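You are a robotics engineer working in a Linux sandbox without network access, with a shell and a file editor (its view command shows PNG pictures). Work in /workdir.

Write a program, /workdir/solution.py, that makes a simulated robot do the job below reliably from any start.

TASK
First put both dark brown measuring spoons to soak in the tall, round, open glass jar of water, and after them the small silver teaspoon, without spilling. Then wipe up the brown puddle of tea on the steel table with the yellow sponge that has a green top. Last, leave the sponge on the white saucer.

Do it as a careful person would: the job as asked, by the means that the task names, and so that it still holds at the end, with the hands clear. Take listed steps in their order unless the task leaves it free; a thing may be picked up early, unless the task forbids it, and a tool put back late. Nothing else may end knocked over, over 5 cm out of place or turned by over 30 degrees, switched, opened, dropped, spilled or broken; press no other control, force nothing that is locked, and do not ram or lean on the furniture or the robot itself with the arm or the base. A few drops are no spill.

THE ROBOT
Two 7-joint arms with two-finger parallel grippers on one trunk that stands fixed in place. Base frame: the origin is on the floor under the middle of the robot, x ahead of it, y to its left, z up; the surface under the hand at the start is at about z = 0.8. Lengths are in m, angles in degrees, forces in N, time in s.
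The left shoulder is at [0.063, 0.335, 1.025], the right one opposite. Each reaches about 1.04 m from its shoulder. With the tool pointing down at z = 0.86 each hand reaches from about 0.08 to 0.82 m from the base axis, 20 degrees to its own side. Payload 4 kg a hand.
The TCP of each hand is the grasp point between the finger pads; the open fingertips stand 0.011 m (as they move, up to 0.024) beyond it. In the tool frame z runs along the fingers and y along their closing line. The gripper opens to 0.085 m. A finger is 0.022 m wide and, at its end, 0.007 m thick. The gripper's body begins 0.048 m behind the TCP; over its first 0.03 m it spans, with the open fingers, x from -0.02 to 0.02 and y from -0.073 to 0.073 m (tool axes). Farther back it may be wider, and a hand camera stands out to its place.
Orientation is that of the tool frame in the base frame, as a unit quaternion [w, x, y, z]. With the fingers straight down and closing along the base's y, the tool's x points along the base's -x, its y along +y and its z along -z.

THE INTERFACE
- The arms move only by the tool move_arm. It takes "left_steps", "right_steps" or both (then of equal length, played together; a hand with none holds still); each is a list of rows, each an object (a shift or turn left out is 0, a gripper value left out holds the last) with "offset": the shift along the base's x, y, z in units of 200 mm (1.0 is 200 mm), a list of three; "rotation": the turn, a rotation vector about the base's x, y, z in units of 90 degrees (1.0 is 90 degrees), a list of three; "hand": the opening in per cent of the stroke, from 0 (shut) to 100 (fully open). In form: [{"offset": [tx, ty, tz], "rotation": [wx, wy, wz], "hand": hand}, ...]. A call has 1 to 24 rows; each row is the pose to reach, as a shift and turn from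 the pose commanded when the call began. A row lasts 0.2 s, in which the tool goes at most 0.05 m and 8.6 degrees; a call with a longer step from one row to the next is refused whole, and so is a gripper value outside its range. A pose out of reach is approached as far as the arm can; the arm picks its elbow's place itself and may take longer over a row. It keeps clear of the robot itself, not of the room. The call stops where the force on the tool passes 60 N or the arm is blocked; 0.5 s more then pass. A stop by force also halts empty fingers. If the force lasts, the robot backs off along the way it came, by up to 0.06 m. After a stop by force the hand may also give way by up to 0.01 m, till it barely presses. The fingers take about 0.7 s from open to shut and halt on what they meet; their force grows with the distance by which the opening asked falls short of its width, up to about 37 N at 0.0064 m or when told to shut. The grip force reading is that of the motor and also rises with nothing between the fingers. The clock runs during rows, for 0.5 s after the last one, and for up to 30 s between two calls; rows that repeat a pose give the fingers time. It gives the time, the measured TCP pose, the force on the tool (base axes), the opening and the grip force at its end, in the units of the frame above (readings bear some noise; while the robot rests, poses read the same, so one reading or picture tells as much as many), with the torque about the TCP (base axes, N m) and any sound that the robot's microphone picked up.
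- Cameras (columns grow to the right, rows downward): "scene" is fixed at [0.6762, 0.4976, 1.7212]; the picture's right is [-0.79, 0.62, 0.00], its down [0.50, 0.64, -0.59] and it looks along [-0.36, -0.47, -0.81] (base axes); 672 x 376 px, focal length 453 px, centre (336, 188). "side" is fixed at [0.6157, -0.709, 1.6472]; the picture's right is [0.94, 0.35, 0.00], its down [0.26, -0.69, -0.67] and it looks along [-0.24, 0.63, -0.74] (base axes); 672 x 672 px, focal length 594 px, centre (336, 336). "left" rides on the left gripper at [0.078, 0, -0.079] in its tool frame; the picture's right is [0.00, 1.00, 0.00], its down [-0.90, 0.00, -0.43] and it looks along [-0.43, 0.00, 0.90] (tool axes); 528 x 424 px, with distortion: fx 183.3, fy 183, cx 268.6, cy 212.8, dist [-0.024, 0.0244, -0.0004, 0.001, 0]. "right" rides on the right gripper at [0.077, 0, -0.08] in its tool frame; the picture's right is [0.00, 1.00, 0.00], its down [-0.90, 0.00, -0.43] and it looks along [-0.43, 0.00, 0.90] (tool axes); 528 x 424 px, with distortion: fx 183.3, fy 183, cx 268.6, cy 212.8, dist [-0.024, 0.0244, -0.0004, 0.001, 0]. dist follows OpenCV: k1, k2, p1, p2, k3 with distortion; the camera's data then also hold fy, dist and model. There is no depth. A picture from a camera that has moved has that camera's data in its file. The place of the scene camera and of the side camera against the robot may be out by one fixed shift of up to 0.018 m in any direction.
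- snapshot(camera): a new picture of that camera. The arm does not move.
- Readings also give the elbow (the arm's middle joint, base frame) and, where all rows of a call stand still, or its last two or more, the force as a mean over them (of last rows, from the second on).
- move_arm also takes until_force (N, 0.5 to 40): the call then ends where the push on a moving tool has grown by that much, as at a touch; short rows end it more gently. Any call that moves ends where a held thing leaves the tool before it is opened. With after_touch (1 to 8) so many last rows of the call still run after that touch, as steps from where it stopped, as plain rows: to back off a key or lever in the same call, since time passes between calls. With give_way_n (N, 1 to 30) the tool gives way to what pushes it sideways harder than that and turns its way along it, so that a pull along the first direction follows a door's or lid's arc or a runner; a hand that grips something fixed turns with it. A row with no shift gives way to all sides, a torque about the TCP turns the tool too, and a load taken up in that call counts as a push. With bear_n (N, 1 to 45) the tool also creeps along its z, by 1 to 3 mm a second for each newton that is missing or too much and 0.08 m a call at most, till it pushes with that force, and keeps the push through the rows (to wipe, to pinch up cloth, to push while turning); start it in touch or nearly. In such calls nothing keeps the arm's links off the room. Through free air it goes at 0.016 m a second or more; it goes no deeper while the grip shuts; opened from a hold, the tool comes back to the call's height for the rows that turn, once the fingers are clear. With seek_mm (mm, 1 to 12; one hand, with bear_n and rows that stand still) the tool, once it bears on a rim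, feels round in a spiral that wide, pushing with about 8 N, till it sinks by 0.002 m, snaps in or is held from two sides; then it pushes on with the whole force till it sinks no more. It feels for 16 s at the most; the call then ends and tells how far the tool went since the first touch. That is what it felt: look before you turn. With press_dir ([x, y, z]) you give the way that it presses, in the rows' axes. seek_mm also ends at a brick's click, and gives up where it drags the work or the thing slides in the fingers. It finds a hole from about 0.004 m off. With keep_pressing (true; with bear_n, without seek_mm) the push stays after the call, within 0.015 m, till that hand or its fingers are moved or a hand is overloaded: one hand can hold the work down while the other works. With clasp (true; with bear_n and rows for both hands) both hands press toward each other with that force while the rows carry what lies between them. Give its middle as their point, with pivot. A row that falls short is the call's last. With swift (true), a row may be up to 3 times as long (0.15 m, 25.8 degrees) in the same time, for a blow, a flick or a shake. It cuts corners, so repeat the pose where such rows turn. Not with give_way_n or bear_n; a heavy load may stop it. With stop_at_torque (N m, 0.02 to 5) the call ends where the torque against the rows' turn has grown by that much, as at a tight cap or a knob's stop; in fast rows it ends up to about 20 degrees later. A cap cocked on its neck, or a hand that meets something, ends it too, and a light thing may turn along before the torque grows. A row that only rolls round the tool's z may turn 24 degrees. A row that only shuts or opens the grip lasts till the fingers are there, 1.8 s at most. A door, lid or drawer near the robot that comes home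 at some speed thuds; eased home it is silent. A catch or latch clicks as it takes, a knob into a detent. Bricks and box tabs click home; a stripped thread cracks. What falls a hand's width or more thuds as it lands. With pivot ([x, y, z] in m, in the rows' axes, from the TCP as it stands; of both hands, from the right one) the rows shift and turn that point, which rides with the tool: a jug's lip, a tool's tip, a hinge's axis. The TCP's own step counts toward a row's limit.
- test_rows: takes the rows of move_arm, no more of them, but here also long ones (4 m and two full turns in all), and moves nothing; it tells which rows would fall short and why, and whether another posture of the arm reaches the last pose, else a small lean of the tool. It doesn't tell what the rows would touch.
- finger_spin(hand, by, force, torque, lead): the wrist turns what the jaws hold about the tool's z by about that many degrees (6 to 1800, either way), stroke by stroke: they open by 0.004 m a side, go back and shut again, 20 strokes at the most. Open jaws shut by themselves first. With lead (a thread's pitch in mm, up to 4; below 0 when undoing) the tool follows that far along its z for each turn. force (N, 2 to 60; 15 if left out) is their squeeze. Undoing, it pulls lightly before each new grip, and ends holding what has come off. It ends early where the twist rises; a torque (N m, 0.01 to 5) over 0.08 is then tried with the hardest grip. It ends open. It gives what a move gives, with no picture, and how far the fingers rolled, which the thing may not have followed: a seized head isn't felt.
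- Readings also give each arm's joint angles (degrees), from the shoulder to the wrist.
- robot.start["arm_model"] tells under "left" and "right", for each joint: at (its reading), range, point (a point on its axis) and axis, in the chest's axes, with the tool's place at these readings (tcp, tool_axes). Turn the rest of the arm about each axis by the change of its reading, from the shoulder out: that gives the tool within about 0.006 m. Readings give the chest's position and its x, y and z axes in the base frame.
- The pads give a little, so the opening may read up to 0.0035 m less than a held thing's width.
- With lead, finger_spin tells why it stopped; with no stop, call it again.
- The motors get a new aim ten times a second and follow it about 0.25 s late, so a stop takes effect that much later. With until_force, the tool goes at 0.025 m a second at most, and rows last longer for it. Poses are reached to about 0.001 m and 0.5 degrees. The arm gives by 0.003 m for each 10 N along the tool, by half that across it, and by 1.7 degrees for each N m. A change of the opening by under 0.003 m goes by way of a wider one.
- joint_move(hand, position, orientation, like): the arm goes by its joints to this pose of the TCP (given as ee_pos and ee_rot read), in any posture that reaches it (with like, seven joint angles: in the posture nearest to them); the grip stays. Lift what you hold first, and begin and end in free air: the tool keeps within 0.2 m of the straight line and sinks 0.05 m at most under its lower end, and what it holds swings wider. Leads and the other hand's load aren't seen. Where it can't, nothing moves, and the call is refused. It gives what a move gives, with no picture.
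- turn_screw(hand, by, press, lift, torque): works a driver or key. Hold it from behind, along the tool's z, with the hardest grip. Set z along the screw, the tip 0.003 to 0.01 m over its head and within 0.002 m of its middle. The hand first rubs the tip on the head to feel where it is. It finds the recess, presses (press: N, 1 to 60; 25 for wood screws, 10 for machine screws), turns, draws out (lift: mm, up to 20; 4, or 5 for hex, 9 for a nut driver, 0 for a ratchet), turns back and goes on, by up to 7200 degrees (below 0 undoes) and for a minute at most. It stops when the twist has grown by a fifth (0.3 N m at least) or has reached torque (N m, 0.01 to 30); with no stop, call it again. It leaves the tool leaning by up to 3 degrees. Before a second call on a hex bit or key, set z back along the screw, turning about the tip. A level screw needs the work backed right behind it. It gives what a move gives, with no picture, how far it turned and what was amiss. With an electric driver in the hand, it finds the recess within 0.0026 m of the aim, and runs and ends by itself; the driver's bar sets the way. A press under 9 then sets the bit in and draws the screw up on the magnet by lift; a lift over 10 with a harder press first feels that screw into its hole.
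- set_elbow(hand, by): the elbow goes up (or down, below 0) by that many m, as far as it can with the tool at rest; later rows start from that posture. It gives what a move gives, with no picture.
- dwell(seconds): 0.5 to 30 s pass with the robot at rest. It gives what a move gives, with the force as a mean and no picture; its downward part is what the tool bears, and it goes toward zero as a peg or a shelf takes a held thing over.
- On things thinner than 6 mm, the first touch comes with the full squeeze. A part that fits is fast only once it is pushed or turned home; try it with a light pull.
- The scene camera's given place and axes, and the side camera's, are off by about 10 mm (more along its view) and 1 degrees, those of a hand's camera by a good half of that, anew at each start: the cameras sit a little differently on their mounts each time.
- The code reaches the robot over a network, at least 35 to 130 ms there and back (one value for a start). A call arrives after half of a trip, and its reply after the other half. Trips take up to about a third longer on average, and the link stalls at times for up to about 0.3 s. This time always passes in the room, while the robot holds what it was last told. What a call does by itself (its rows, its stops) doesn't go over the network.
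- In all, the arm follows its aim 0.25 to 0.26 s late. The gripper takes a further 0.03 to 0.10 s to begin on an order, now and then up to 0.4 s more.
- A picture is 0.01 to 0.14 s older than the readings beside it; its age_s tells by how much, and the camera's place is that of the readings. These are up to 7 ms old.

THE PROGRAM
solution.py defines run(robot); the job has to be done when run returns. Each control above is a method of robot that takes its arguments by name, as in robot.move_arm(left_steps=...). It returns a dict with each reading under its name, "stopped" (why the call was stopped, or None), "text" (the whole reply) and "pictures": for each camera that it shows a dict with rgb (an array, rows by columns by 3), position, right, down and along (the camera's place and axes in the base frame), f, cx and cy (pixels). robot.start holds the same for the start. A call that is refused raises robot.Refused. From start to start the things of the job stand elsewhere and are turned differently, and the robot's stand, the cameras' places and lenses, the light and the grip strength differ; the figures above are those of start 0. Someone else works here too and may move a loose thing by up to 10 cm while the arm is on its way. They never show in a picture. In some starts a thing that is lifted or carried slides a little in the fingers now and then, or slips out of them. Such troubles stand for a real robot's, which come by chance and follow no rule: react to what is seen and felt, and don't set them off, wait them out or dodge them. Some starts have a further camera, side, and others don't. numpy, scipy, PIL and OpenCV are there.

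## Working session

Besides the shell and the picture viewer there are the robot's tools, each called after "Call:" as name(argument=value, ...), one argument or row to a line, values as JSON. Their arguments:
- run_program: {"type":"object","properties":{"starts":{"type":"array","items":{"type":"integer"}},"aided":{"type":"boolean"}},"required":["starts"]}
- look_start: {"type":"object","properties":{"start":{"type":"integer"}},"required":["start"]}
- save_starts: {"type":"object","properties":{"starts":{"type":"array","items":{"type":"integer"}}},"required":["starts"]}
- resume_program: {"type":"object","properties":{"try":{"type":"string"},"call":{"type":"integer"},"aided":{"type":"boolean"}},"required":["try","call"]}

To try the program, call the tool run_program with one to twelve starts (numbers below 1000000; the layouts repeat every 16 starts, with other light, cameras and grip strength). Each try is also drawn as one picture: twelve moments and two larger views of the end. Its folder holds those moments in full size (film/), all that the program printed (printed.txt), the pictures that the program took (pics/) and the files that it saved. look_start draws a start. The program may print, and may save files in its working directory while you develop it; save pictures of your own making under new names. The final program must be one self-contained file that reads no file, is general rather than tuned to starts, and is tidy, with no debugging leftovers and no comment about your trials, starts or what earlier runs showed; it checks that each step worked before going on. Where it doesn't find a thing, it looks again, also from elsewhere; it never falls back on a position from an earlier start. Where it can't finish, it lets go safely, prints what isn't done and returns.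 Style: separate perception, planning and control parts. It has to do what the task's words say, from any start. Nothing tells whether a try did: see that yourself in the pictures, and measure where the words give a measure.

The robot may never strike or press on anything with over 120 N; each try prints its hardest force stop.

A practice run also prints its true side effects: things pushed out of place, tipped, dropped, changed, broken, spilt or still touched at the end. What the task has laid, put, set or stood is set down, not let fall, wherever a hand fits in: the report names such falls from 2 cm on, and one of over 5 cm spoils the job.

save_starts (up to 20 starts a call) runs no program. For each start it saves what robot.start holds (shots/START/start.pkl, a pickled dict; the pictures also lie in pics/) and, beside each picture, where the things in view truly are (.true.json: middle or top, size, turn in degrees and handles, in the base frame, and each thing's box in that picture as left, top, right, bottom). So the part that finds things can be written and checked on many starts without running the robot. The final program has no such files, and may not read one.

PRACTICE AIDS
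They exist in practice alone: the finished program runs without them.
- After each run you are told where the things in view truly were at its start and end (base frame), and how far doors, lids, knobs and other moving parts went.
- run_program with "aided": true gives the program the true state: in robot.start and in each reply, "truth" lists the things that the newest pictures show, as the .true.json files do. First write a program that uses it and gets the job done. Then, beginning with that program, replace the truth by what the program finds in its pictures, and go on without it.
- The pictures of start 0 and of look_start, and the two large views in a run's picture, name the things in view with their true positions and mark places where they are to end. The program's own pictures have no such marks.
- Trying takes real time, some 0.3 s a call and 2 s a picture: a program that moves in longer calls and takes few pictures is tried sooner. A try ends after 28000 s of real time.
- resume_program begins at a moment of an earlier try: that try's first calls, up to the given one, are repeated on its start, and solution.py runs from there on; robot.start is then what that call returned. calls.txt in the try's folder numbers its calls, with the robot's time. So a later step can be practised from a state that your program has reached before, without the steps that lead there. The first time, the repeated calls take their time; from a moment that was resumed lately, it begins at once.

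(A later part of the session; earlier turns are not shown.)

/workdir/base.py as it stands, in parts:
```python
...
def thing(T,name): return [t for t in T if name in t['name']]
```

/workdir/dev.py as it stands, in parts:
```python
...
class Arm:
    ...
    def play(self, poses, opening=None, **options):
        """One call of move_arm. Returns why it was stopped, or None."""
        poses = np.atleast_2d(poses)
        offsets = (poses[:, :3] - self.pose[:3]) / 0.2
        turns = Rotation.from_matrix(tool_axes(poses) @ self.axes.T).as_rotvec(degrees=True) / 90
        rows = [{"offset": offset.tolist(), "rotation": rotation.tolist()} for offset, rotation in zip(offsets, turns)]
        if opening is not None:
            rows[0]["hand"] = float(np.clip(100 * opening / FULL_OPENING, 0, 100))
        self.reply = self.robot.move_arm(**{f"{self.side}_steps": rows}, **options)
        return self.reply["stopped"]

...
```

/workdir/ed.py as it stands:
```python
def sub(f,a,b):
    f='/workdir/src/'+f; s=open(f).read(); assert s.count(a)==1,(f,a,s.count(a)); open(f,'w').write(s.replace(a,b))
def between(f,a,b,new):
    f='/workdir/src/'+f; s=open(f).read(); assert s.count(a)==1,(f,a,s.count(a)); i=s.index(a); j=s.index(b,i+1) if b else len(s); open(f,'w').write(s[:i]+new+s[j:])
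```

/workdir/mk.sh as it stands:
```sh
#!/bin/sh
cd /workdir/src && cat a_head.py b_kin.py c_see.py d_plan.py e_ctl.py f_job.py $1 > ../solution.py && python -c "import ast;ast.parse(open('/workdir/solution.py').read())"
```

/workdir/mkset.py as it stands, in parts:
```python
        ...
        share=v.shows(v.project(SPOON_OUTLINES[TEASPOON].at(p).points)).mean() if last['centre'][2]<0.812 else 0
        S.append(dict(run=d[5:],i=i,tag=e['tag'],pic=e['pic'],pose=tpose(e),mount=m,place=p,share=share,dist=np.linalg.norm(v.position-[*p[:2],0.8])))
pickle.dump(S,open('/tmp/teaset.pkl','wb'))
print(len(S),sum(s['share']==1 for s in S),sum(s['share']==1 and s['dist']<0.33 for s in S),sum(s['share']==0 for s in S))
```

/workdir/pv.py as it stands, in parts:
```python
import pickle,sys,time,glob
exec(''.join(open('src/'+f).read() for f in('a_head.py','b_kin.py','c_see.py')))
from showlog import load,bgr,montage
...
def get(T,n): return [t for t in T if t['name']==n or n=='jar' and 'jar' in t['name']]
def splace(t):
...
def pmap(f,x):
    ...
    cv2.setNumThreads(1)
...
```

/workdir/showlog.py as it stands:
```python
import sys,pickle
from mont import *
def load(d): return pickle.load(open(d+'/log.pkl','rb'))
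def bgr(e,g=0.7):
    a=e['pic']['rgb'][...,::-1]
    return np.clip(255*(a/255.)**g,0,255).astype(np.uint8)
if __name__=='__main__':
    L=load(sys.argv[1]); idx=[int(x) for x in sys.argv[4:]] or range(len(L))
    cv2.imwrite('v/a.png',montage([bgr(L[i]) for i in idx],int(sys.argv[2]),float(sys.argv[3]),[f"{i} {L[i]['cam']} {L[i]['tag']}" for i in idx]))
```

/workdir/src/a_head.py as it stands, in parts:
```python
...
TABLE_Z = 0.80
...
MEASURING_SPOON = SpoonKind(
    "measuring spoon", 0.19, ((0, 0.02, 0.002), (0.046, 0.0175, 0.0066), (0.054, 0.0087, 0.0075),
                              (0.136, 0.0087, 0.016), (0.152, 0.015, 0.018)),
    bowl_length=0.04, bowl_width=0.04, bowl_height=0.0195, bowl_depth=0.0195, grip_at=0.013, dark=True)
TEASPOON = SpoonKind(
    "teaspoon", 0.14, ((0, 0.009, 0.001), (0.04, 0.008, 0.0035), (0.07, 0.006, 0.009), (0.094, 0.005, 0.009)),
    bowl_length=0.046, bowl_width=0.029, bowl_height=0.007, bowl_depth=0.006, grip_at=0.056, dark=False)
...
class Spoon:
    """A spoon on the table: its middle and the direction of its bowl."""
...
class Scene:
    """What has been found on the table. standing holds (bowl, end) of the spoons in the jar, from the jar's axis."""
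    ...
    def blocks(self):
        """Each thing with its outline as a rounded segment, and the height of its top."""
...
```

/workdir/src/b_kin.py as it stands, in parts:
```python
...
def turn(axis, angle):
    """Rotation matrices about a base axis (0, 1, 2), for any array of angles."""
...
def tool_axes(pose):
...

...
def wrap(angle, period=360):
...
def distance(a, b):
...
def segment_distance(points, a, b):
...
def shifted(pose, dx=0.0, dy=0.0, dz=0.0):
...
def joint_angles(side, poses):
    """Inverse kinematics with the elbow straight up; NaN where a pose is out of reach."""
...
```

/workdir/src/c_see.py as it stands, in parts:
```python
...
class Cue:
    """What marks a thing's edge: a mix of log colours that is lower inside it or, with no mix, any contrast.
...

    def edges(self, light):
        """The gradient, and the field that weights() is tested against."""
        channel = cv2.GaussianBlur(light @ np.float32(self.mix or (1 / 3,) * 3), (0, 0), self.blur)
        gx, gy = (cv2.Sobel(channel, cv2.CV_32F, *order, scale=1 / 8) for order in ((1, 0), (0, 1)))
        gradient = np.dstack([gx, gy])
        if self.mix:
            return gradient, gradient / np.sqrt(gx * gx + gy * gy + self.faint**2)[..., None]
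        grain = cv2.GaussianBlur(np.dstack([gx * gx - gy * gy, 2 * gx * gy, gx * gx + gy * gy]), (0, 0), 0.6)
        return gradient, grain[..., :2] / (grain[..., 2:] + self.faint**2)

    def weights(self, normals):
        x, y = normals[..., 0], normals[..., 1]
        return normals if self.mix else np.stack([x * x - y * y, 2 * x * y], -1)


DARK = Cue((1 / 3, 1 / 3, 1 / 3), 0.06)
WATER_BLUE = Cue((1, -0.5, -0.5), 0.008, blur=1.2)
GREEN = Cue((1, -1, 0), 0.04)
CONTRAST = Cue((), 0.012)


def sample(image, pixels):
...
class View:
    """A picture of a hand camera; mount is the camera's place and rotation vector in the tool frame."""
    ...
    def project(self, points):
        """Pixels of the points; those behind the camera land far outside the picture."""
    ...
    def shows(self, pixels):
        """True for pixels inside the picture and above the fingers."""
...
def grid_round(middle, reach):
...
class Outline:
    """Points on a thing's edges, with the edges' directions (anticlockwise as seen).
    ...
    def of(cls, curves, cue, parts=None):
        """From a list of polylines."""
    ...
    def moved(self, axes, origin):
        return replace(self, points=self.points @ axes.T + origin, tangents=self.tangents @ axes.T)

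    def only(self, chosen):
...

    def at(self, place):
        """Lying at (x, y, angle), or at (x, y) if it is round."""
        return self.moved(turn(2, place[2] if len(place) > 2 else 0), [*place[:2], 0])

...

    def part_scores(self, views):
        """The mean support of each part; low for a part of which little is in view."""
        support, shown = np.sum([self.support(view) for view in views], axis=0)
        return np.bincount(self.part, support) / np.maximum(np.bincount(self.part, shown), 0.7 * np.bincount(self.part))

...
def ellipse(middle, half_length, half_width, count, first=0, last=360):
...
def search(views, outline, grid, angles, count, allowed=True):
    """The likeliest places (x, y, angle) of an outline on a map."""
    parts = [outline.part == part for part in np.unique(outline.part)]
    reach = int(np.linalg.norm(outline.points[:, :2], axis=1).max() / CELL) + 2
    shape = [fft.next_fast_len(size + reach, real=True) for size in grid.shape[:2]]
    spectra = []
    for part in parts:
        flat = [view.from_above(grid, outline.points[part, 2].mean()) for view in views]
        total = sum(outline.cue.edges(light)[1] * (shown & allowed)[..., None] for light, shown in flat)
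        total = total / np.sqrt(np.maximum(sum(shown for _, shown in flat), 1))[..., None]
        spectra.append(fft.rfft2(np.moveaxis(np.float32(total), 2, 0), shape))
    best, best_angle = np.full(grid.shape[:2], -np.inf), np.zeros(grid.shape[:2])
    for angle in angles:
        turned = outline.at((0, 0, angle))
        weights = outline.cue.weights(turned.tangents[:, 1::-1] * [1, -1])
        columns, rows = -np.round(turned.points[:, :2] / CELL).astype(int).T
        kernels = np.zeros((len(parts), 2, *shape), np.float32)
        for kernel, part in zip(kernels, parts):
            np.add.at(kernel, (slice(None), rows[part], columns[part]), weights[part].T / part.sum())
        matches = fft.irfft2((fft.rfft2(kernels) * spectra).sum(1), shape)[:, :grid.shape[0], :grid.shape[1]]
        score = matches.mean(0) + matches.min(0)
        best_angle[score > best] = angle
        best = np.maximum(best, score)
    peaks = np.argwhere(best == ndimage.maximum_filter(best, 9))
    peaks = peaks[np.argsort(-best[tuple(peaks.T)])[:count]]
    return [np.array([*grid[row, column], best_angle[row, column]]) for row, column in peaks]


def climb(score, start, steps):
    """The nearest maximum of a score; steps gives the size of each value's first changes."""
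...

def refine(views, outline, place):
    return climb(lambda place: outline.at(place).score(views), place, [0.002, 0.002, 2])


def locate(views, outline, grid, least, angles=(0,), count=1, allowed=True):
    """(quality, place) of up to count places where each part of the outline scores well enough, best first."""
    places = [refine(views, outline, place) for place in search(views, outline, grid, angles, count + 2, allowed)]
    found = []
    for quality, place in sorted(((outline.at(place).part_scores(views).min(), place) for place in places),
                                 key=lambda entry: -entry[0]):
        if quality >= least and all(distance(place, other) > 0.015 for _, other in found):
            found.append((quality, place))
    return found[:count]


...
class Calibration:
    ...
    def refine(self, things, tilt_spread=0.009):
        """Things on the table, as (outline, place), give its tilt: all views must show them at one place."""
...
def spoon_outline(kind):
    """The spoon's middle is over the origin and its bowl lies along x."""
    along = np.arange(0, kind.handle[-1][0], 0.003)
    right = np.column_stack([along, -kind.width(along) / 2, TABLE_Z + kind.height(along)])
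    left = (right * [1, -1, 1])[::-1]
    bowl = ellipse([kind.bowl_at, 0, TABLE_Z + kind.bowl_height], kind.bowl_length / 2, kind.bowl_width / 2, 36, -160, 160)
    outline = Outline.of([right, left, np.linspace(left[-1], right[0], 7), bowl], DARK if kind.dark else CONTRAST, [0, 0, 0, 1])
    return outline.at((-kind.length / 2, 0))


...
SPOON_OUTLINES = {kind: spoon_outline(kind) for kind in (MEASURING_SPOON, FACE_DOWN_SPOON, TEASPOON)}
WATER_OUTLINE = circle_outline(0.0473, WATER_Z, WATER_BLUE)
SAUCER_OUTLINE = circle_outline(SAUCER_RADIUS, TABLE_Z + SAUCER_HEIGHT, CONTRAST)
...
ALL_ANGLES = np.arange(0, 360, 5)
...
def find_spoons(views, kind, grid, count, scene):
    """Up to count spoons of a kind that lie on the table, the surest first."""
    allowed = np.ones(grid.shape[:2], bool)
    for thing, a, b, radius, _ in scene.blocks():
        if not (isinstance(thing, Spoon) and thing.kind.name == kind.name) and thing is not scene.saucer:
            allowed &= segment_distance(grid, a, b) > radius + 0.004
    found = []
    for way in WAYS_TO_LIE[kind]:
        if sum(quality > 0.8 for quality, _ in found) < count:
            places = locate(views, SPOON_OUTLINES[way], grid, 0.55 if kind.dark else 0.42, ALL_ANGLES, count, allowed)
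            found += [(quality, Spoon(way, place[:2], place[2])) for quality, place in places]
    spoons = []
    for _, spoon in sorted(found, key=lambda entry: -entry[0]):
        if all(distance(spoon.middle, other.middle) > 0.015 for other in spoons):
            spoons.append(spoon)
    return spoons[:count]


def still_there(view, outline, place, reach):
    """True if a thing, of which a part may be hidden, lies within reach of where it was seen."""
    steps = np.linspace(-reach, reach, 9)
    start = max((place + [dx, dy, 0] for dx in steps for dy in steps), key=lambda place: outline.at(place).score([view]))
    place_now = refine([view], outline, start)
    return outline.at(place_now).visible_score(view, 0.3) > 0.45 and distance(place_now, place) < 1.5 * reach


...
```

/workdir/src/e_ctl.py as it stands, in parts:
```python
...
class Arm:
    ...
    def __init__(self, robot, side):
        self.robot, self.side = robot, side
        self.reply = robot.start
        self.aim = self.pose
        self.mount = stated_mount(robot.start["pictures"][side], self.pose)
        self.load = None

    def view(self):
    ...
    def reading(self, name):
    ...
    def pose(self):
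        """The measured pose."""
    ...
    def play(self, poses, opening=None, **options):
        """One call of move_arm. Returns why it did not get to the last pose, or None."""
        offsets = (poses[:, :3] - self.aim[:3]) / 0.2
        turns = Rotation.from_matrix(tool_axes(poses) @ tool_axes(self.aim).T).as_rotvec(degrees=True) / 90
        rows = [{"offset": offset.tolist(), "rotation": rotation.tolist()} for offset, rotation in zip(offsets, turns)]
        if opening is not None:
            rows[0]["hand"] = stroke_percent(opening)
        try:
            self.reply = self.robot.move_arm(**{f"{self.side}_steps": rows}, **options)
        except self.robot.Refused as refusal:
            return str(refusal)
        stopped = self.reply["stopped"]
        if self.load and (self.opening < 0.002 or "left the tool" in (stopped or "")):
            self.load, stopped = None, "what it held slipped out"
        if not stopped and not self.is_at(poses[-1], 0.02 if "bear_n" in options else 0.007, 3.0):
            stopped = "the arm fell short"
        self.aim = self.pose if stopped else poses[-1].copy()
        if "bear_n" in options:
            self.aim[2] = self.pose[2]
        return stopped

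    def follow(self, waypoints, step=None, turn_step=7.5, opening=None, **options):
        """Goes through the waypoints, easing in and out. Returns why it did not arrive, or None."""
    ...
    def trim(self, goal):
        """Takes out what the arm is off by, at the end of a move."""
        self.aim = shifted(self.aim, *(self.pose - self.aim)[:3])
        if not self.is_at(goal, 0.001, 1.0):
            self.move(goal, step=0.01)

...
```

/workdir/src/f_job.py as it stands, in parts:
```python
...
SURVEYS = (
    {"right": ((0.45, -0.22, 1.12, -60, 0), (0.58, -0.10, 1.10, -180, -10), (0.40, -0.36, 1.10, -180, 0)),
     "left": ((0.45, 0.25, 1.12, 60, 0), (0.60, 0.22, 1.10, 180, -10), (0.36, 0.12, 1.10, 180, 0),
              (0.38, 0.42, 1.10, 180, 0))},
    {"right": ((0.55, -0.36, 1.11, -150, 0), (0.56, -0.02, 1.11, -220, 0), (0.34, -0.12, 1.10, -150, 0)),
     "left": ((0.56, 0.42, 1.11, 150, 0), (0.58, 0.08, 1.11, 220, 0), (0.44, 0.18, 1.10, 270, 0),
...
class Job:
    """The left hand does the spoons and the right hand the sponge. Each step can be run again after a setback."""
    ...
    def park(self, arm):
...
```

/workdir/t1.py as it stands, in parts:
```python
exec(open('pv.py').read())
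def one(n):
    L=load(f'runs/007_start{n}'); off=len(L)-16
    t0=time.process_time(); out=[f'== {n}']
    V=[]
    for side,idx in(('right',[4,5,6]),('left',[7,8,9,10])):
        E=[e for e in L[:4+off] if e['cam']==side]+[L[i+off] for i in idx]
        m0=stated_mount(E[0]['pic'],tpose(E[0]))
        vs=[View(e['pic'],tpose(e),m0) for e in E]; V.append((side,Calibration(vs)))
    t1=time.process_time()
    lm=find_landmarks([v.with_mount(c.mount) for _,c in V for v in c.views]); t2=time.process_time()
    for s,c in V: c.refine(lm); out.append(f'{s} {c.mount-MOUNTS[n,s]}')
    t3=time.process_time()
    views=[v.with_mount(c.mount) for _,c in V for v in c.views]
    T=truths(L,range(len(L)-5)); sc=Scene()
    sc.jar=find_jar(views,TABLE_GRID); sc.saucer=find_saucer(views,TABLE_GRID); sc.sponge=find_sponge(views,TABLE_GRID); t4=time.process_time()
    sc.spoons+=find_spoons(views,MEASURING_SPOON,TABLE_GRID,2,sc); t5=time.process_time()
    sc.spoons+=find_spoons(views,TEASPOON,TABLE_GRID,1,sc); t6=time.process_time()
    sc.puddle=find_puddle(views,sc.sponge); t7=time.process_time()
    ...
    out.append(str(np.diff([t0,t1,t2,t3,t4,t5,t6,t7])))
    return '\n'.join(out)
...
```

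View /workdir/v/a.png

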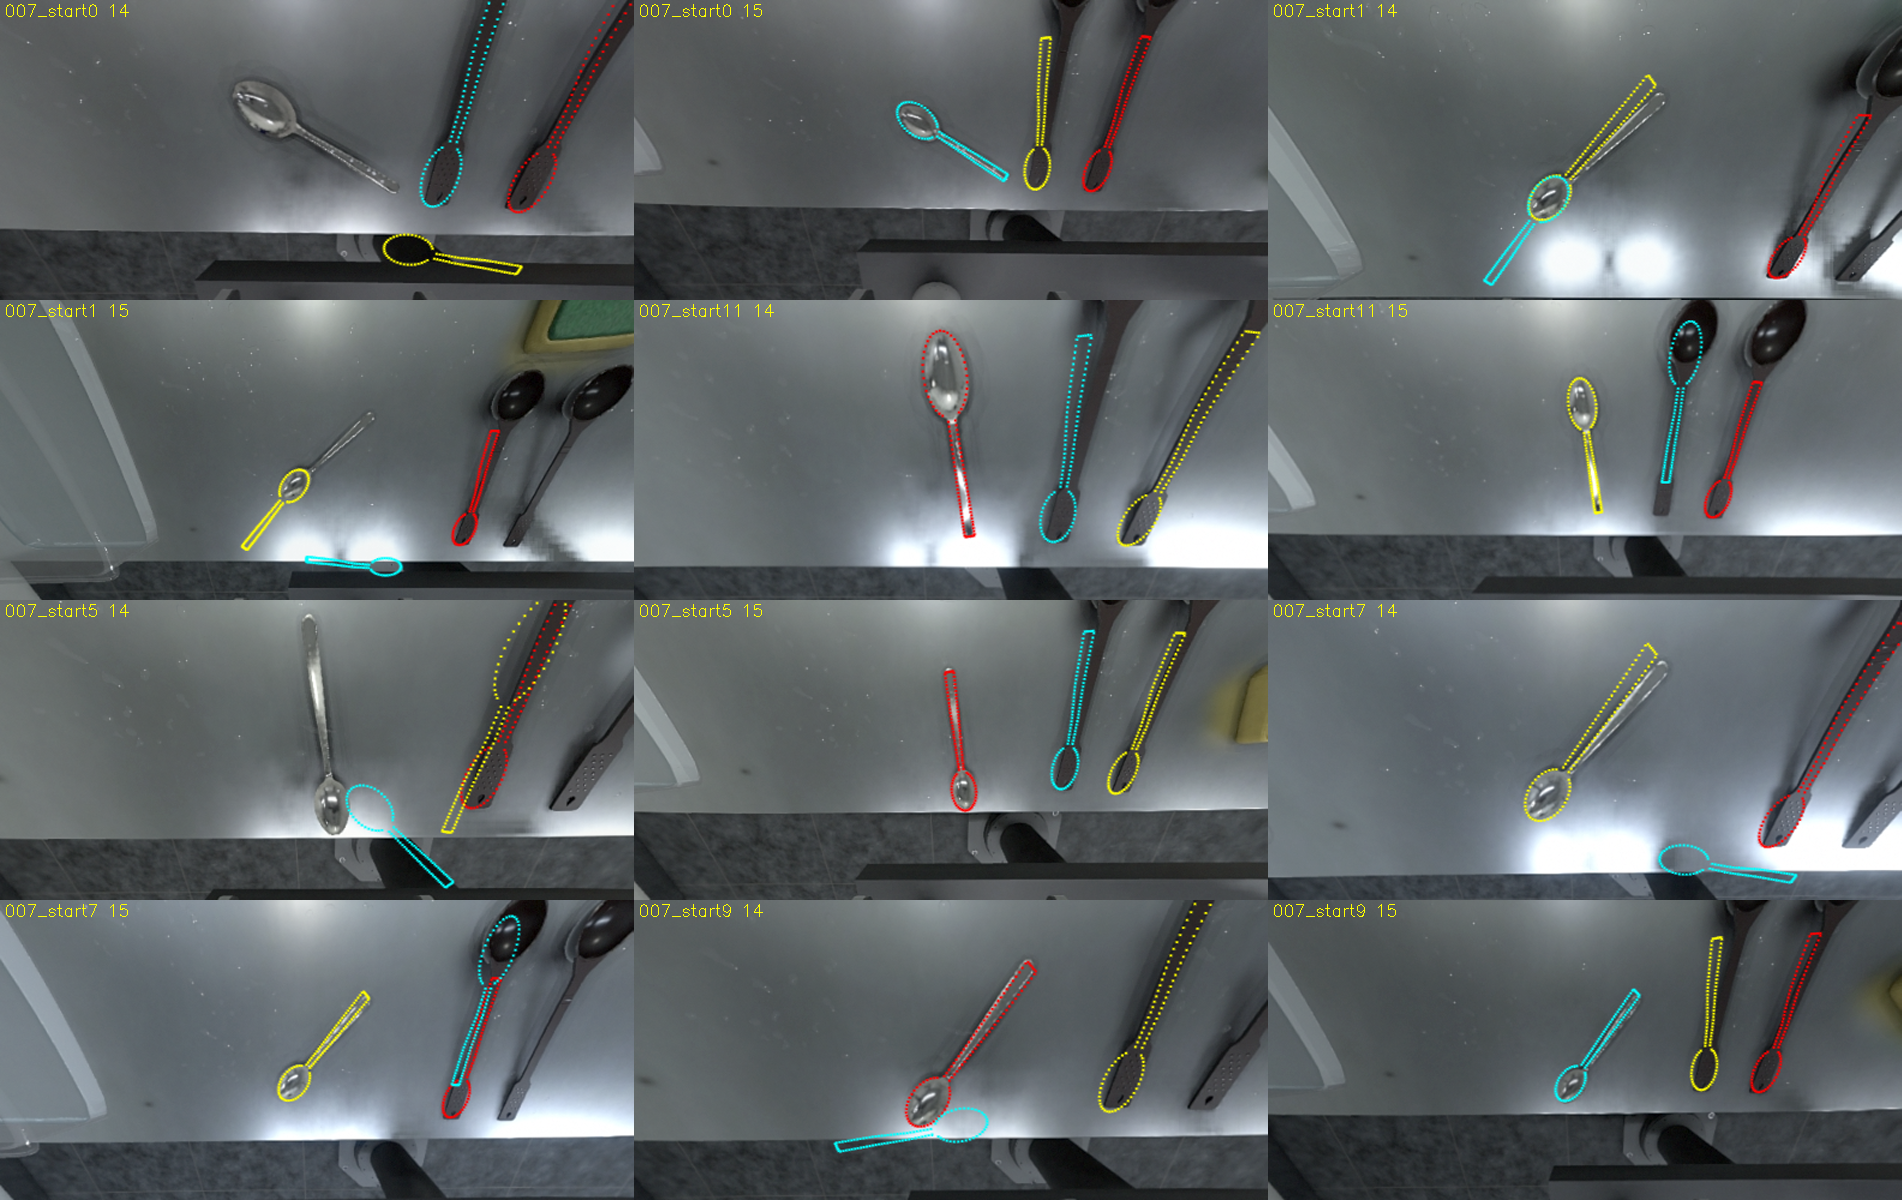

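```bash
cd /workdir && python - <<'E'
from ed import *
between('c_see.py','''    def edges(self, light):''','''DARK = Cue(''','''    def edges(self, light):
        """The gradient, and the field that weights() is tested against."""
        channel = cv2.GaussianBlur(light @ np.float32(self.mix or (1 / 3,) * 3), (0, 0), self.blur)
        gradient = np.dstack([cv2.Sobel(channel, cv2.CV_32F, *order, scale=1 / 8) for order in ((1, 0), (0, 1))])
        if self.mix:
            return gradient, gradient / np.sqrt((gradient**2).sum(2, keepdims=True) + self.faint**2)
        levels = np.clip(gradient * 1000 + 128.5, 0, 255).astype(np.uint8)
        shading = np.dstack([cv2.medianBlur(levels[..., axis].copy(), 15) for axis in (0, 1)])
        gx, gy = np.moveaxis(gradient - (np.float32(shading) - 128) / 1000, 2, 0)
        grain = cv2.GaussianBlur(np.dstack([gx * gx - gy * gy, 2 * gx * gy, gx * gx + gy * gy]), (0, 0), 0.6)
        return gradient, grain / (grain[..., 2:] + self.faint**2)

    def weights(self, normals):
        """Where the normal is zero, any contrast counts against the thing."""
        x, y = normals[..., 0], normals[..., 1]
        return normals if self.mix else np.stack([x * x - y * y, 2 * x * y, x * x + y * y - 1], -1)


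''')
sub('c_see.py','''    def at(self, place):
        """Lying''','''    def with_margin(self, width):
        """The same, with points round it that have to be free of edges."""
        points = self.points + width * self.tangents[:, [1, 0, 2]] * [1, -1, 0]
        clear = np.flatnonzero([distance(point, self.points).min() > 0.9 * width for point in points])[::2]
        return Outline(np.vstack([self.points, points[clear]]), np.vstack([self.tangents, 0 * points[clear]]),
                       np.append(self.part, self.part[clear]), self.cue)

    def at(self, place):
        """Lying''')
sub('c_see.py','kernels = np.zeros((len(parts), 2, *shape), np.float32)','kernels = np.zeros((len(parts), weights.shape[1], *shape), np.float32)')
s=open('mkset.py').read()
s=s.replace("S.append(dict(","S.append(dict(others=[t for t in e.get('truth') or [] if t['name']=='measuring spoon' and t['centre'][2]<0.83],")
open('mkset.py','w').write(s)
E
python mkset.py; cat > t2.py <<'E'
exec(open('pv.py').read())
S=pickle.load(open('/tmp/teaset.pkl','rb'))
W=float(sys.argv[1]); FA=float(sys.argv[2]); N=int(sys.argv[3]); MD=float(sys.argv[4]) if len(sys.argv)>4 else 0.33
O=replace(SPOON_OUTLINES[TEASPOON],cue=Cue((),FA)).with_margin(W)
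def mask(s,grid):
    a=np.ones(grid.shape[:2],bool); sc=Scene(spoons=[Spoon(MEASURING_SPOON,splace(t)[:2],t['yaw']) for t in s['others']])
    for _,p,q,r,_ in sc.blocks(): a&=segment_distance(grid,p,q)>r+0.004
    return a
def one(s):
    v=View(s['pic'],s['pose'],s['mount']); o=O; g=grid_round(s['place'],0.22)
    f=locate([v],o,g,-1,ALL_ANGLES,N,mask(s,g))
    tp=refine([v],o,s['place']); 
    ok=[distance(p,s['place'])<0.008 and abs(wrap(p[2]-s['place'][2]))<6 for q,p in f]
    return o.at(tp).part_scores([v]).min(),ok[0],max([q for (q,p),k in zip(f,ok) if not k],default=0),f"{s['run']:12}{s['i']:3} {s['tag'][:8]:8} d{s['dist']:.2f} true {o.at(tp).part_scores([v])} off {1000*distance(tp,s['place']):.1f} {wrap(tp[2]-s['place'][2]):.1f} | "+' '.join(f"{q:.2f}{'+' if k else '-'}" for (q,p),k in zip(f,ok))
R=pmap(one,[s for s in S if s['share']==1 and s['dist']<MD])
print(W,FA,N,'ok',sum(r[1] for r in R),'of',len(R),'true',np.sort([r[0] for r in R])[[0,1,2,len(R)//2]],'false',np.sort([r[2] for r in R])[[-1,-2,-3,len(R)//2]])
for r in R:
    if not r[1]: print('  ',r[3])
E
python t2.py 0.012 0.012 3; python t2.py 0.009 0.012 3; python t2.py 0.012 0.02 3;python t2.py 0.012 0.008 3
```

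```text
179 79 33 88
0.012 0.012 3 ok 33 of 33 true [0.331 0.349 0.367 0.414] false [0.288 0.277 0.265 0.167]
0.009 0.012 3 ok 31 of 33 true [0.286 0.324 0.342 0.391] false [0.363 0.324 0.301 0.18 ]
   007_start4   15 tea      d0.28 true [0.402 0.476] off 1.2 0.2 | 0.26- 0.17+ 0.16-
   007_start9   15 tea      d0.28 true [0.324 0.381] off 1.2 -1.9 | 0.32- 0.27+ 0.11-
0.012 0.02 3 ok 33 of 33 true [0.353 0.365 0.385 0.44 ] false [0.286 0.28  0.279 0.183]
0.012 0.008 3 ok 31 of 33 true [0.296 0.304 0.332 0.373] false [0.273 0.264 0.264 0.185]
   007_start7   14 tea      d0.18 true [0.437 0.405] off 1.2 -0.6 | 0.26- 0.24- 0.23+
   007_start9   15 tea      d0.28 true [0.342 0.381] off 1.7 -1.9 | 0.26- 0.24+ 0.15-
```

```bash
cd /workdir && cat > t2.py <<'E'
exec(open('pv.py').read())
S=pickle.load(open('/tmp/teaset.pkl','rb'))
def mask(s,grid):
    a=np.ones(grid.shape[:2],bool); sc=Scene(spoons=[Spoon(MEASURING_SPOON,splace(t)[:2],t['yaw']) for t in s['others']])
    for _,p,q,r,_ in sc.blocks(): a&=segment_distance(grid,p,q)>r+0.004
    return a
def one(s):
    v=View(s['pic'],s['pose'],s['mount']); o=O; g=grid_round(s['place'],0.22)
    f=locate([v],o,g,-1,ALL_ANGLES,N,mask(s,g))
    tp=refine([v],o,s['place']); 
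    ok=[distance(p,s['place'])<0.008 and abs(wrap(p[2]-s['place'][2]))<6 for q,p in f]
    return f[0][0] if ok[0] else 0,ok[0],max([q for (q,p),k in zip(f,ok) if not k],default=0),f"{s['run']:12}{s['i']:3} {s['tag'][:8]:8} d{s['dist']:.2f} true {o.at(tp).part_scores([v])} off {1000*distance(tp,s['place']):.1f} {wrap(tp[2]-s['place'][2]):.1f} | "+' '.join(f"{q:.2f}{'+' if k else '-'}" for (q,p),k in zip(f,ok)),distance(f[0][1],tp)
for W,FA,BL,SPL in eval(sys.argv[1]):
    N=3; O=replace(SPOON_OUTLINES[TEASPOON],cue=Cue((),FA,BL))
    if SPL: O=replace(O,part=np.where(O.part==1,1+(O.points[:,1]>0),0))
    O=O.with_margin(W)
    R=pmap(one,[s for s in S if s['share']==1 and s['dist']<float(sys.argv[2])])
    print(W,FA,BL,SPL,'ok',sum(r[1] for r in R),'of',len(R),'true',np.sort([r[0] for r in R])[[0,1,2,3,len(R)//2]],'false',np.sort([r[2] for r in R])[[-1,-2,-3,len(R)//2]],'stuck',sum(r[4]>0.0015 for r in R))
    if len(sys.argv)>3:
      for r in R:
        if not r[1] or r[4]>0.0015: print('  ',r[3])
E
python t2.py "[(0.012,0.02,0.8,0),(0.012,0.02,0.8,1),(0.015,0.02,0.8,1),(0.015,0.03,0.8,1),(0.012,0.03,0.6,1),(0.015,0.03,0.6,1),(0.015,0.045,0.6,1)]" 0.33
```

```text
0.012 0.02 0.8 0 ok 33 of 33 true [0.278 0.351 0.352 0.387 0.44 ] false [0.286 0.28  0.279 0.183] stuck 2
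0.012 0.02 0.8 1 ok 33 of 33 true [0.249 0.269 0.281 0.302 0.416] false [0.236 0.209 0.202 0.083] stuck 1
0.015 0.02 0.8 1 ok 32 of 33 true [0.    0.087 0.262 0.279 0.427] false [0.253 0.249 0.217 0.102] stuck 5
0.015 0.03 0.8 1 ok 31 of 33 true [0.    0.    0.251 0.293 0.421] false [0.257 0.243 0.241 0.118] stuck 6
0.012 0.03 0.6 1 ok 33 of 33 true [0.257 0.28  0.281 0.299 0.421] false [0.239 0.223 0.216 0.102] stuck 2
0.015 0.03 0.6 1 ok 33 of 33 true [0.181 0.206 0.244 0.303 0.427] false [0.253 0.244 0.222 0.1  ] stuck 5
0.015 0.045 0.6 1 ok 33 of 33 true [0.223 0.245 0.258 0.265 0.43 ] false [0.267 0.228 0.217 0.105] stuck 1
```

```bash
cd /workdir && python t2.py "[(0.012,0.02,0.8,0),(0.012,0.03,0.6,1)]" 0.42 v
```

```text
0.012 0.02 0.8 0 ok 51 of 54 true [0.    0.    0.    0.245 0.417] false [0.312 0.311 0.304 0.216] stuck 9
   007_start1    9 s        d0.40 true [0.209 0.5  ] off 1.8 -0.9 | 0.30- 0.29- 0.24-
   007_start10   9 s        d0.38 true [0.377 0.515] off 1.4 1.4 | 0.36+ 0.27- 0.19-
   007_start2    9 s        d0.39 true [0.278 0.376] off 0.8 3.9 | 0.32+ 0.31- 0.20-
   007_start5    7 s        d0.41 true [0.169 0.22 ] off 0.8 -0.4 | 0.31- 0.28- 0.18-
   007_start5    9 s        d0.41 true [0.226 0.283] off 4.3 -1.5 | 0.24+ 0.22- 0.16-
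   007_start5   10 s        d0.41 true [0.362 0.236] off 2.5 -2.0 | 0.24- 0.24+ 0.22-
   007_start5   15 tea      d0.28 true [0.469 0.402] off 2.4 -0.1 | 0.39+ 0.16- 0.14-
   007_start7    9 s        d0.39 true [0.396 0.335] off 1.7 3.8 | 0.35+ 0.28- 0.07-
   007_start9   15 tea      d0.28 true [0.394 0.4  ] off 1.5 -1.9 | 0.28+ 0.18- 0.13-
0.012 0.03 0.6 1 ok 52 of 54 true [0.    0.    0.224 0.231 0.388] false [0.27  0.239 0.236 0.127] stuck 10
   007_start1    9 s        d0.40 true [0.247 0.452 0.576] off 2.7 3.0 | 0.15- 0.15- 0.15-
   007_start10   9 s        d0.38 true [0.364 0.572 0.425] off 1.2 1.2 | 0.36+ 0.15- 0.15-
   007_start2    9 s        d0.39 true [0.284 0.227 0.5  ] off 1.8 2.3 | 0.23+ 0.15- 0.14-
   007_start2   14 tea      d0.19 true [0.52  0.42  0.543] off 0.8 -0.0 | 0.30+ 0.07- 0.04-
   007_start3   14 tea      d0.18 true [0.558 0.311 0.46 ] off 0.3 0.1 | 0.28+ 0.04- 0.02-
   007_start5    7 s        d0.41 true [0.187 0.169 0.33 ] off 1.1 -0.9 | 0.20- 0.14- 0.13-
   007_start5    9 s        d0.41 true [0.22  0.311 0.242] off 1.1 -0.4 | 0.24+ 0.14- 0.12-
   007_start7    9 s        d0.39 true [0.403 0.429 0.278] off 1.7 3.6 | 0.24+ 0.17- 0.07-
   009_start7   10 sweep    d0.39 true [0.389 0.513 0.261] off 1.5 3.0 | 0.22+ 0.20- 0.05-
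   009_start7   19 sweep    d0.39 true [0.453 0.54  0.594] off 0.7 -1.5 | 0.43+ 0.10- 0.07-
```

```bash
cd /workdir && python - <<'E'
from ed import *
sub('c_see.py','''        return replace(self, points=self.points @ axes.T + origin, tangents=self.tangents @ axes.T)
''','''        """Several axes and origins give a stack of outlines, which are scored all at once."""
        axes = np.swapaxes(axes, -1, -2)
        return replace(self, points=self.points @ axes + origin[..., None, :], tangents=self.tangents @ axes)
''')
between('c_see.py','''    def at(self, place):
        """Lying''','''    def part_scores(''','''    def at(self, place):
        """Lying at (x, y, angle)."""
        place = np.asarray(place, float)
        return self.moved(turn(2, place[..., 2]), place * [1, 1, 0])

    def projected(self, view):
        """Its pixels, and its outward normals there."""
        pixels = view.project(self.points)
        along = view.project(self.points + 0.001 * self.tangents) - pixels
        return pixels, along[..., ::-1] * [-1, 1] / (np.linalg.norm(along, axis=-1, keepdims=True) + 1e-9)

    def support(self, view):
        """How well each point lies on an edge of the picture (1 at best), and whether it is in view."""
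        pixels, normals = self.projected(view)
        shown = view.shows(pixels)
        return (sample(view.edges(self.cue)[1], pixels) * self.cue.weights(normals)).sum(-1) * shown, shown

    def score(self, views):
        return sum(self.support(view)[0].mean(-1) for view in views)

    def visible_score(self, view, least_share):
        """The mean support of what is in view, for an outline of which a part is hidden."""
        support, shown = self.support(view)
        return support.sum() / max(shown.sum(), least_share * len(shown))

''')
between('c_see.py','def refine(views, outline, place):','def locate(','''def refine(views, outline, place, reach=0.004):
    """The best place (x, y, angle) near a rough one."""
    steps = np.arange(-reach, reach + 1e-6, 0.002)
    places = place + np.array(list(itertools.product(steps, steps, (-5, -2.5, 0, 2.5, 5))))
    start = places[outline.at(places).score(views).argmax()]
    return climb(lambda place: outline.at(place).score(views), start, [0.001, 0.001, 1])


''')
between('c_see.py','''    steps = np.linspace(-reach, reach, 9)''','''    return outline.at(place_now)''','''    place_now = refine([view], outline, place, reach)
''')
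sub('c_see.py','''DARK if kind.dark else CONTRAST, [0, 0, 0, 1])
    return outline.at((-kind.length / 2, 0))''','''DARK if kind.dark else SILVER,
                         [0, 0, 0, 1, 2])
    return outline.at((-kind.length / 2, 0, 0))''')
sub('c_see.py','''    bowl = ellipse([kind.bowl_at, 0, TABLE_Z + kind.bowl_height], kind.bowl_length / 2, kind.bowl_width / 2, 36, -160, 160)
    outline = Outline.of([right, left, np.linspace(left[-1], right[0], 7), bowl],''','''    bowl = [ellipse([kind.bowl_at, 0, TABLE_Z + kind.bowl_height], kind.bowl_length / 2, kind.bowl_width / 2, 18, *arc)
            for arc in ((-160, 0), (0, 160))]
    outline = Outline.of([right, left, np.linspace(left[-1], right[0], 7), *bowl],''')
sub('c_see.py','CONTRAST = Cue((), 0.012)','CONTRAST = Cue((), 0.012)\nSILVER = Cue((), 0.02)')
sub('c_see.py','''WATER_OUTLINE =''','''LYING_OUTLINES = {**SPOON_OUTLINES, TEASPOON: SPOON_OUTLINES[TEASPOON].with_margin(0.012)}
WATER_OUTLINE =''')
sub('c_see.py','locate(views, SPOON_OUTLINES[way], grid, 0.55 if kind.dark else 0.42,','locate(views, LYING_OUTLINES[way], grid, 0.5 if kind.dark else 0.26,')
E
python t2.py "[(0.012,0.02,0.8,0),(0.012,0.03,0.6,0),(0.012,0.02,0.6,0)]" 0.33 v; sed -i 's/^def one(n):/_l=locate\nQ=[]\ndef locate(*a):\n    r=_l(*a[:3],-1,*a[4:5] or [(0,)],(a[5] if len(a)>5 else 1)+1,*a[6:]); Q.append(np.round([q for q,_ in r],2).tolist()); return [x for x in r if x[0]>=a[3]][:(a[5] if len(a)>5 else 1)]\ndef one(n):\n    Q.clear()/; s/    out.append(str(np.diff.*/    out.append(str(Q)+f" {t7-t0:.0f}s")/; s/; out.append(f.{s} {c.mount-MOUNTS\[n,s\]}.)//' t1.py; python t1.py | paste - - - | cut -c1-330
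```

```text
0.012 0.02 0.8 0 ok 33 of 33 true [0.266 0.284 0.304 0.32  0.417] false [0.236 0.204 0.187 0.084] stuck 0
0.012 0.03 0.6 0 ok 33 of 33 true [0.256 0.288 0.293 0.308 0.422] false [0.239 0.223 0.217 0.096] stuck 0
0.012 0.02 0.6 0 ok 33 of 33 true [0.252 0.308 0.312 0.319 0.426] false [0.226 0.191 0.185 0.082] stuck 0
== 0	lm 3 jar 0.2 saucer 1.3 sponge 1.0 spoons [(np.float64(0.3), 0), (np.float64(0.5), 0), (np.float64(1.6), 63)] puddle (735, array([ 0.589, -0.127]))	[[0.81, 0.72, 0.11], [0.92, 0.21], [0.83, 0.24], [0.94, 0.19], [0.83, 0.09], [0.51, 0.27], [0.9, 0.89, 0.16], [0.39, 0.07]] 64s
== 1	lm 3 jar 0.2 saucer 0.9 sponge 1.3 spoons [(np.float64(1.4), 0), (np.float64(1.5), 0), (np.float64(0.9), 128)] puddle (770, array([ 0.588, -0.126]))	[[0.73, 0.65, 0.11], [0.83, 0.17], [0.79, 0.29], [0.94, 0.2], [0.81, 0.34], [0.64, 0.31], [0.9, 0.86, 0.16], [0.32, 0.1]] 54s
== 2	lm 3 jar 0.4 saucer 1.5 sponge 2.1 spoons [(np.float64(0.4), 0), (np.float64(0.5), 0), (np.float64(2.8), 272)] puddle (748, array([ 0.639, -0.126]))	[[0.77, 0.76, 0.13], [0.93, 0.17], [0.72, 0.23], [0.94, 0.14], [0.73, 0.36], [0.51, 0.11], [0.88, 0.84, 0.14], [0.36, 0.13]] 59s
== 3	lm 3 jar 0.7 saucer 0.3 sponge 2.2 spoons [(np.float64(0.9), 0), (np.float64(0.7), 0), (np.float64(1.8), 252)] puddle (724, array([ 0.64 , -0.177]))	[[0.85, 0.79, 0.18], [0.95, 0.25], [0.79, 0.18], [0.98, 0.27], [0.7, 0.32], [0.5, 0.09], [0.87, 0.83, 0.18], [0.38, 0.19]] 56s
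== 4	lm 3 jar 0.2 saucer 0.2 sponge 1.7 spoons [(np.float64(1.0), 0), (np.float64(1.7), 0), (np.float64(1.3), 348)] puddle (777, array([ 0.688, -0.074]))	[[0.8, 0.78, 0.11], [0.86, 0.22], [0.77, 0.23], [0.97, 0.24], [0.68, 0.33], [0.55, 0.09], [0.84, 0.84, 0.13], [0.33, 0.09]] 61s
== 5	lm 3 jar 0.3 saucer 0.4 sponge 0.3 spoons [(np.float64(1.4), 0), (np.float64(0.6), -1)] puddle (746, array([ 0.639, -0.177]))	[[0.87, 0.79, 0.13], [0.98, 0.24], [0.77, 0.17], [0.98, 0.25], [0.74, 0.33], [0.49, 0.11], [0.86, 0.83, 0.12], [0.21, 0.13]] 57s
== 6	lm 3 jar 0.8 saucer 0.4 sponge 1.3 spoons [(np.float64(2.5), 0), (np.float64(1.6), 0), (np.float64(1.3), 325)] puddle (740, array([ 0.589, -0.127]))	[[0.84, 0.83, 0.16], [0.92, 0.18], [0.62, 0.27], [0.94, 0.18], [0.78, 0.31], [0.46, 0.4], [0.9, 0.87, 0.17], [0.31, 0.04]] 57s
== 7	lm 3 jar 0.4 saucer 1.9 sponge 0.8 spoons [(np.float64(1.7), 0), (np.float64(0.6), -1), (np.float64(3.1), 135)] puddle (736, array([ 0.69 , -0.178]))	[[0.67, 0.64, 0.13], [0.94, 0.28], [0.79, 0.18], [0.97, 0.25], [0.8, 0.12], [0.62, 0.09], [0.87, 0.83, 0.14], [0.27, 0.12]] 56s
== 8	lm 3 jar 0.7 saucer 1.3 sponge 1.1 spoons [(np.float64(1.4), 0), (np.float64(2.0), 0), (np.float64(2.6), 36)] puddle (731, array([ 0.639, -0.127]))	[[0.8, 0.73, 0.14], [0.96, 0.24], [0.79, 0.25], [0.97, 0.23], [0.7, 0.32], [0.52, 0.38], [0.89, 0.86, 0.14], [0.33, 0.1]] 55s
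== 9	lm 3 jar 0.8 saucer 1.0 sponge 1.6 spoons [(np.float64(1.0), 0), (np.float64(1.5), 0), (np.float64(1.7), 139)] puddle (755, array([ 0.639, -0.077]))	[[0.78, 0.76, 0.34], [0.93, 0.21], [0.56, 0.31], [0.98, 0.23], [0.72, 0.42], [0.5, 0.32], [0.85, 0.83, 0.15], [0.3, -0.01]] 52s
== 10	lm 3 jar 0.5 saucer 1.1 sponge 1.6 spoons [(np.float64(0.5), 0), (np.float64(0.4), 0), (np.float64(1.1), 96)] puddle (711, array([ 0.639, -0.126]))	[[0.77, 0.74, 0.14], [0.82, 0.19], [0.72, 0.21], [0.96, 0.26], [0.72, 0.1], [0.41, 0.24], [0.88, 0.86, 0.13], [0.28, 0.14]] 53s
== 11	lm 3 jar 0.6 saucer 1.0 sponge 0.9 spoons [(np.float64(0.4), 0), (np.float64(1.4), 0)] puddle (752, array([ 0.636, -0.175]))	[[0.9, 0.82, 0.12], [0.94, 0.19], [0.8, 0.29], [0.97, 0.19], [0.77, 0.13], [0.58, 0.1], [0.88, 0.86, 0.23], [0.22, 0.11]] 48s
```

```bash
cd /workdir && python - <<'E'
from ed import *
import re
between('e_ctl.py','''        offsets = (poses[:, :3] - self.aim''','''        rows = [{"offset"''','''        offsets = (poses[:, :3] - self.pose[:3]) / 0.2
        turns = Rotation.from_matrix(tool_axes(poses) @ tool_axes(self.pose).T).as_rotvec(degrees=True) / 90
''')
between('e_ctl.py','''        self.aim = self.pose if stopped''','''        return stopped

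    def follow''','')
sub('e_ctl.py','        self.aim = self.pose\n','')
sub('e_ctl.py','''        self.aim = shifted(self.aim, *(self.pose - self.aim)[:3])
''','')
for f in('e_ctl.py','f_job.py'):
    s=open('src/'+f).read(); open('src/'+f,'w').write(s.replace('.aim','.pose'))
E
cat > src/x_elbow.py <<'E'

OUT=open('dbg.txt','w'); np.set_printoptions(precision=4,suppress=True,linewidth=250)
def D(*a): print(*a,file=OUT,flush=True)
def run(robot):
    job=Job(robot); L=job.left; job.park(job.right)
    def st(tag,goal):
        D(f"{L.reply['time']:6.1f} {tag:8} q{np.round(L.reading('joint angles')).astype(int)} ik{np.round(joint_angles('left',L.pose)[0]).astype(int)} el{L.reading('elbow')} err{np.round((L.pose-goal)*[1000,1000,1000,1,1,1],1)} {L.reply['stopped'] or ''}")
    P=[*SURVEYS[0]['left'],(0.39,0.15,0.9,180,0),(0.36,0.4,1.12,180,0),*SURVEYS[1]['left'],(0.39,0.15,0.9,180,0),(0.5,0.2,1.08,230,20),(0.65,0.1,1.2,300,70),(0.65,0.1,1.1,300,70)]
    for p in P:
        p=np.array([*p,0.]); s=L.follow(p); st('move',p)
        if s: D(s)
        if abs(L.reading('joint angles')[2])>15:
            L.reply=robot.set_elbow(hand='left',by=0.2); st(' elbow',p); D('      ',L.reply['text'][:160].replace('\n','|'))
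    L.follow(np.array([0.5,0.2,1.15,230,20,0]))
    for p in P[:4]+P[5:10]:
        p=np.array([*p,0.]); s=L.follow(p); st('move',p)
    p=np.array([0.36,0.4,1.12,180,0,0]); L.follow(p); st('move',p)
    L.reply=robot.set_elbow(hand='left',by=0.3); st(' elbow',p)
    x,y,z,w=Rotation.from_matrix(tool_axes(p)).as_quat()
    L.reply=robot.joint_move(hand='left',position=p[:3].tolist(),orientation=[w,x,y,z],like=joint_angles('left',p)[0].tolist()); st(' joint',p); D(L.reply['text'][:300])
    for p in P[:4]:
        p=np.array([*p,0.]); x,y,z,w=Rotation.from_matrix(tool_axes(p)).as_quat()
        L.reply=robot.joint_move(hand='left',position=p[:3].tolist(),orientation=[w,x,y,z],like=joint_angles('left',p)[0].tolist()); st(' joint',p)
E
./mk.sh x_elbow.py; grep -n "aim" src/[a-f]_*.py
```

```text
src/d_plan.py:116:        aim = start + (goal - start) * random.random(6) + random.normal(size=6) * [spread, spread, spread / 2, 30, 12, 0]
src/d_plan.py:117:        branch = nearest(trees[grown], aim)
src/d_plan.py:118:        branch = [*branch, branch[-1] + (aim - branch[-1]) / max(apart(branch[-1], aim), 1)]
```

Call:
run_program(
  starts=[3],
  aided=true,
)

```text
start 3: the program ran to its end; ended at 110 s after 44 calls; force stops 0; side effects: none; picture: runs/011_start3/film.png
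truly, at the start (base frame, m): measuring spoon middle [0.422, 0.149, 0.803], turned 0.0 degrees; glass storage jar middle [0.695, 0.229, 0.882], turned 52.0 degrees; measuring spoon middle [0.419, 0.078, 0.803], turned 0.0 degrees; teaspoon middle [0.461, 0.465, 0.807], turned -108.0 degrees; sponge middle [0.466, -0.032, 0.816]; saucer middle [0.444, -0.228, 0.81], turned 109.0 degrees
truly, at the end (base frame, m): measuring spoon middle [0.422, 0.149, 0.803], turned 0.0 degrees; glass storage jar middle [0.695, 0.229, 0.882], turned 52.0 degrees; measuring spoon middle [0.419, 0.078, 0.803], turned 0.0 degrees; teaspoon middle [0.461, 0.465, 0.807], turned -108.0 degrees; sponge middle [0.466, -0.032, 0.816]; saucer middle [0.444, -0.228, 0.81], turned 109.0 degrees; soaking tub middle [0.457, 0.655, 0.847], turned -89.0 degrees
truly, parts that move: front handle of the herb box turns from 0 (shut) to 95 (open) degrees: 0 at the start, 0 to 0 on the way, 0 at the end; front handle of the second large storage box turns from 0 (shut) to 95 (open) degrees: 0 at the start, 0 to 0 on the way, 0 at the end; front handle of the first large storage box turns from 0 (shut) to 95 (open) degrees: 0 at the start, 0 to 0 on the way, 0 at the end
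```

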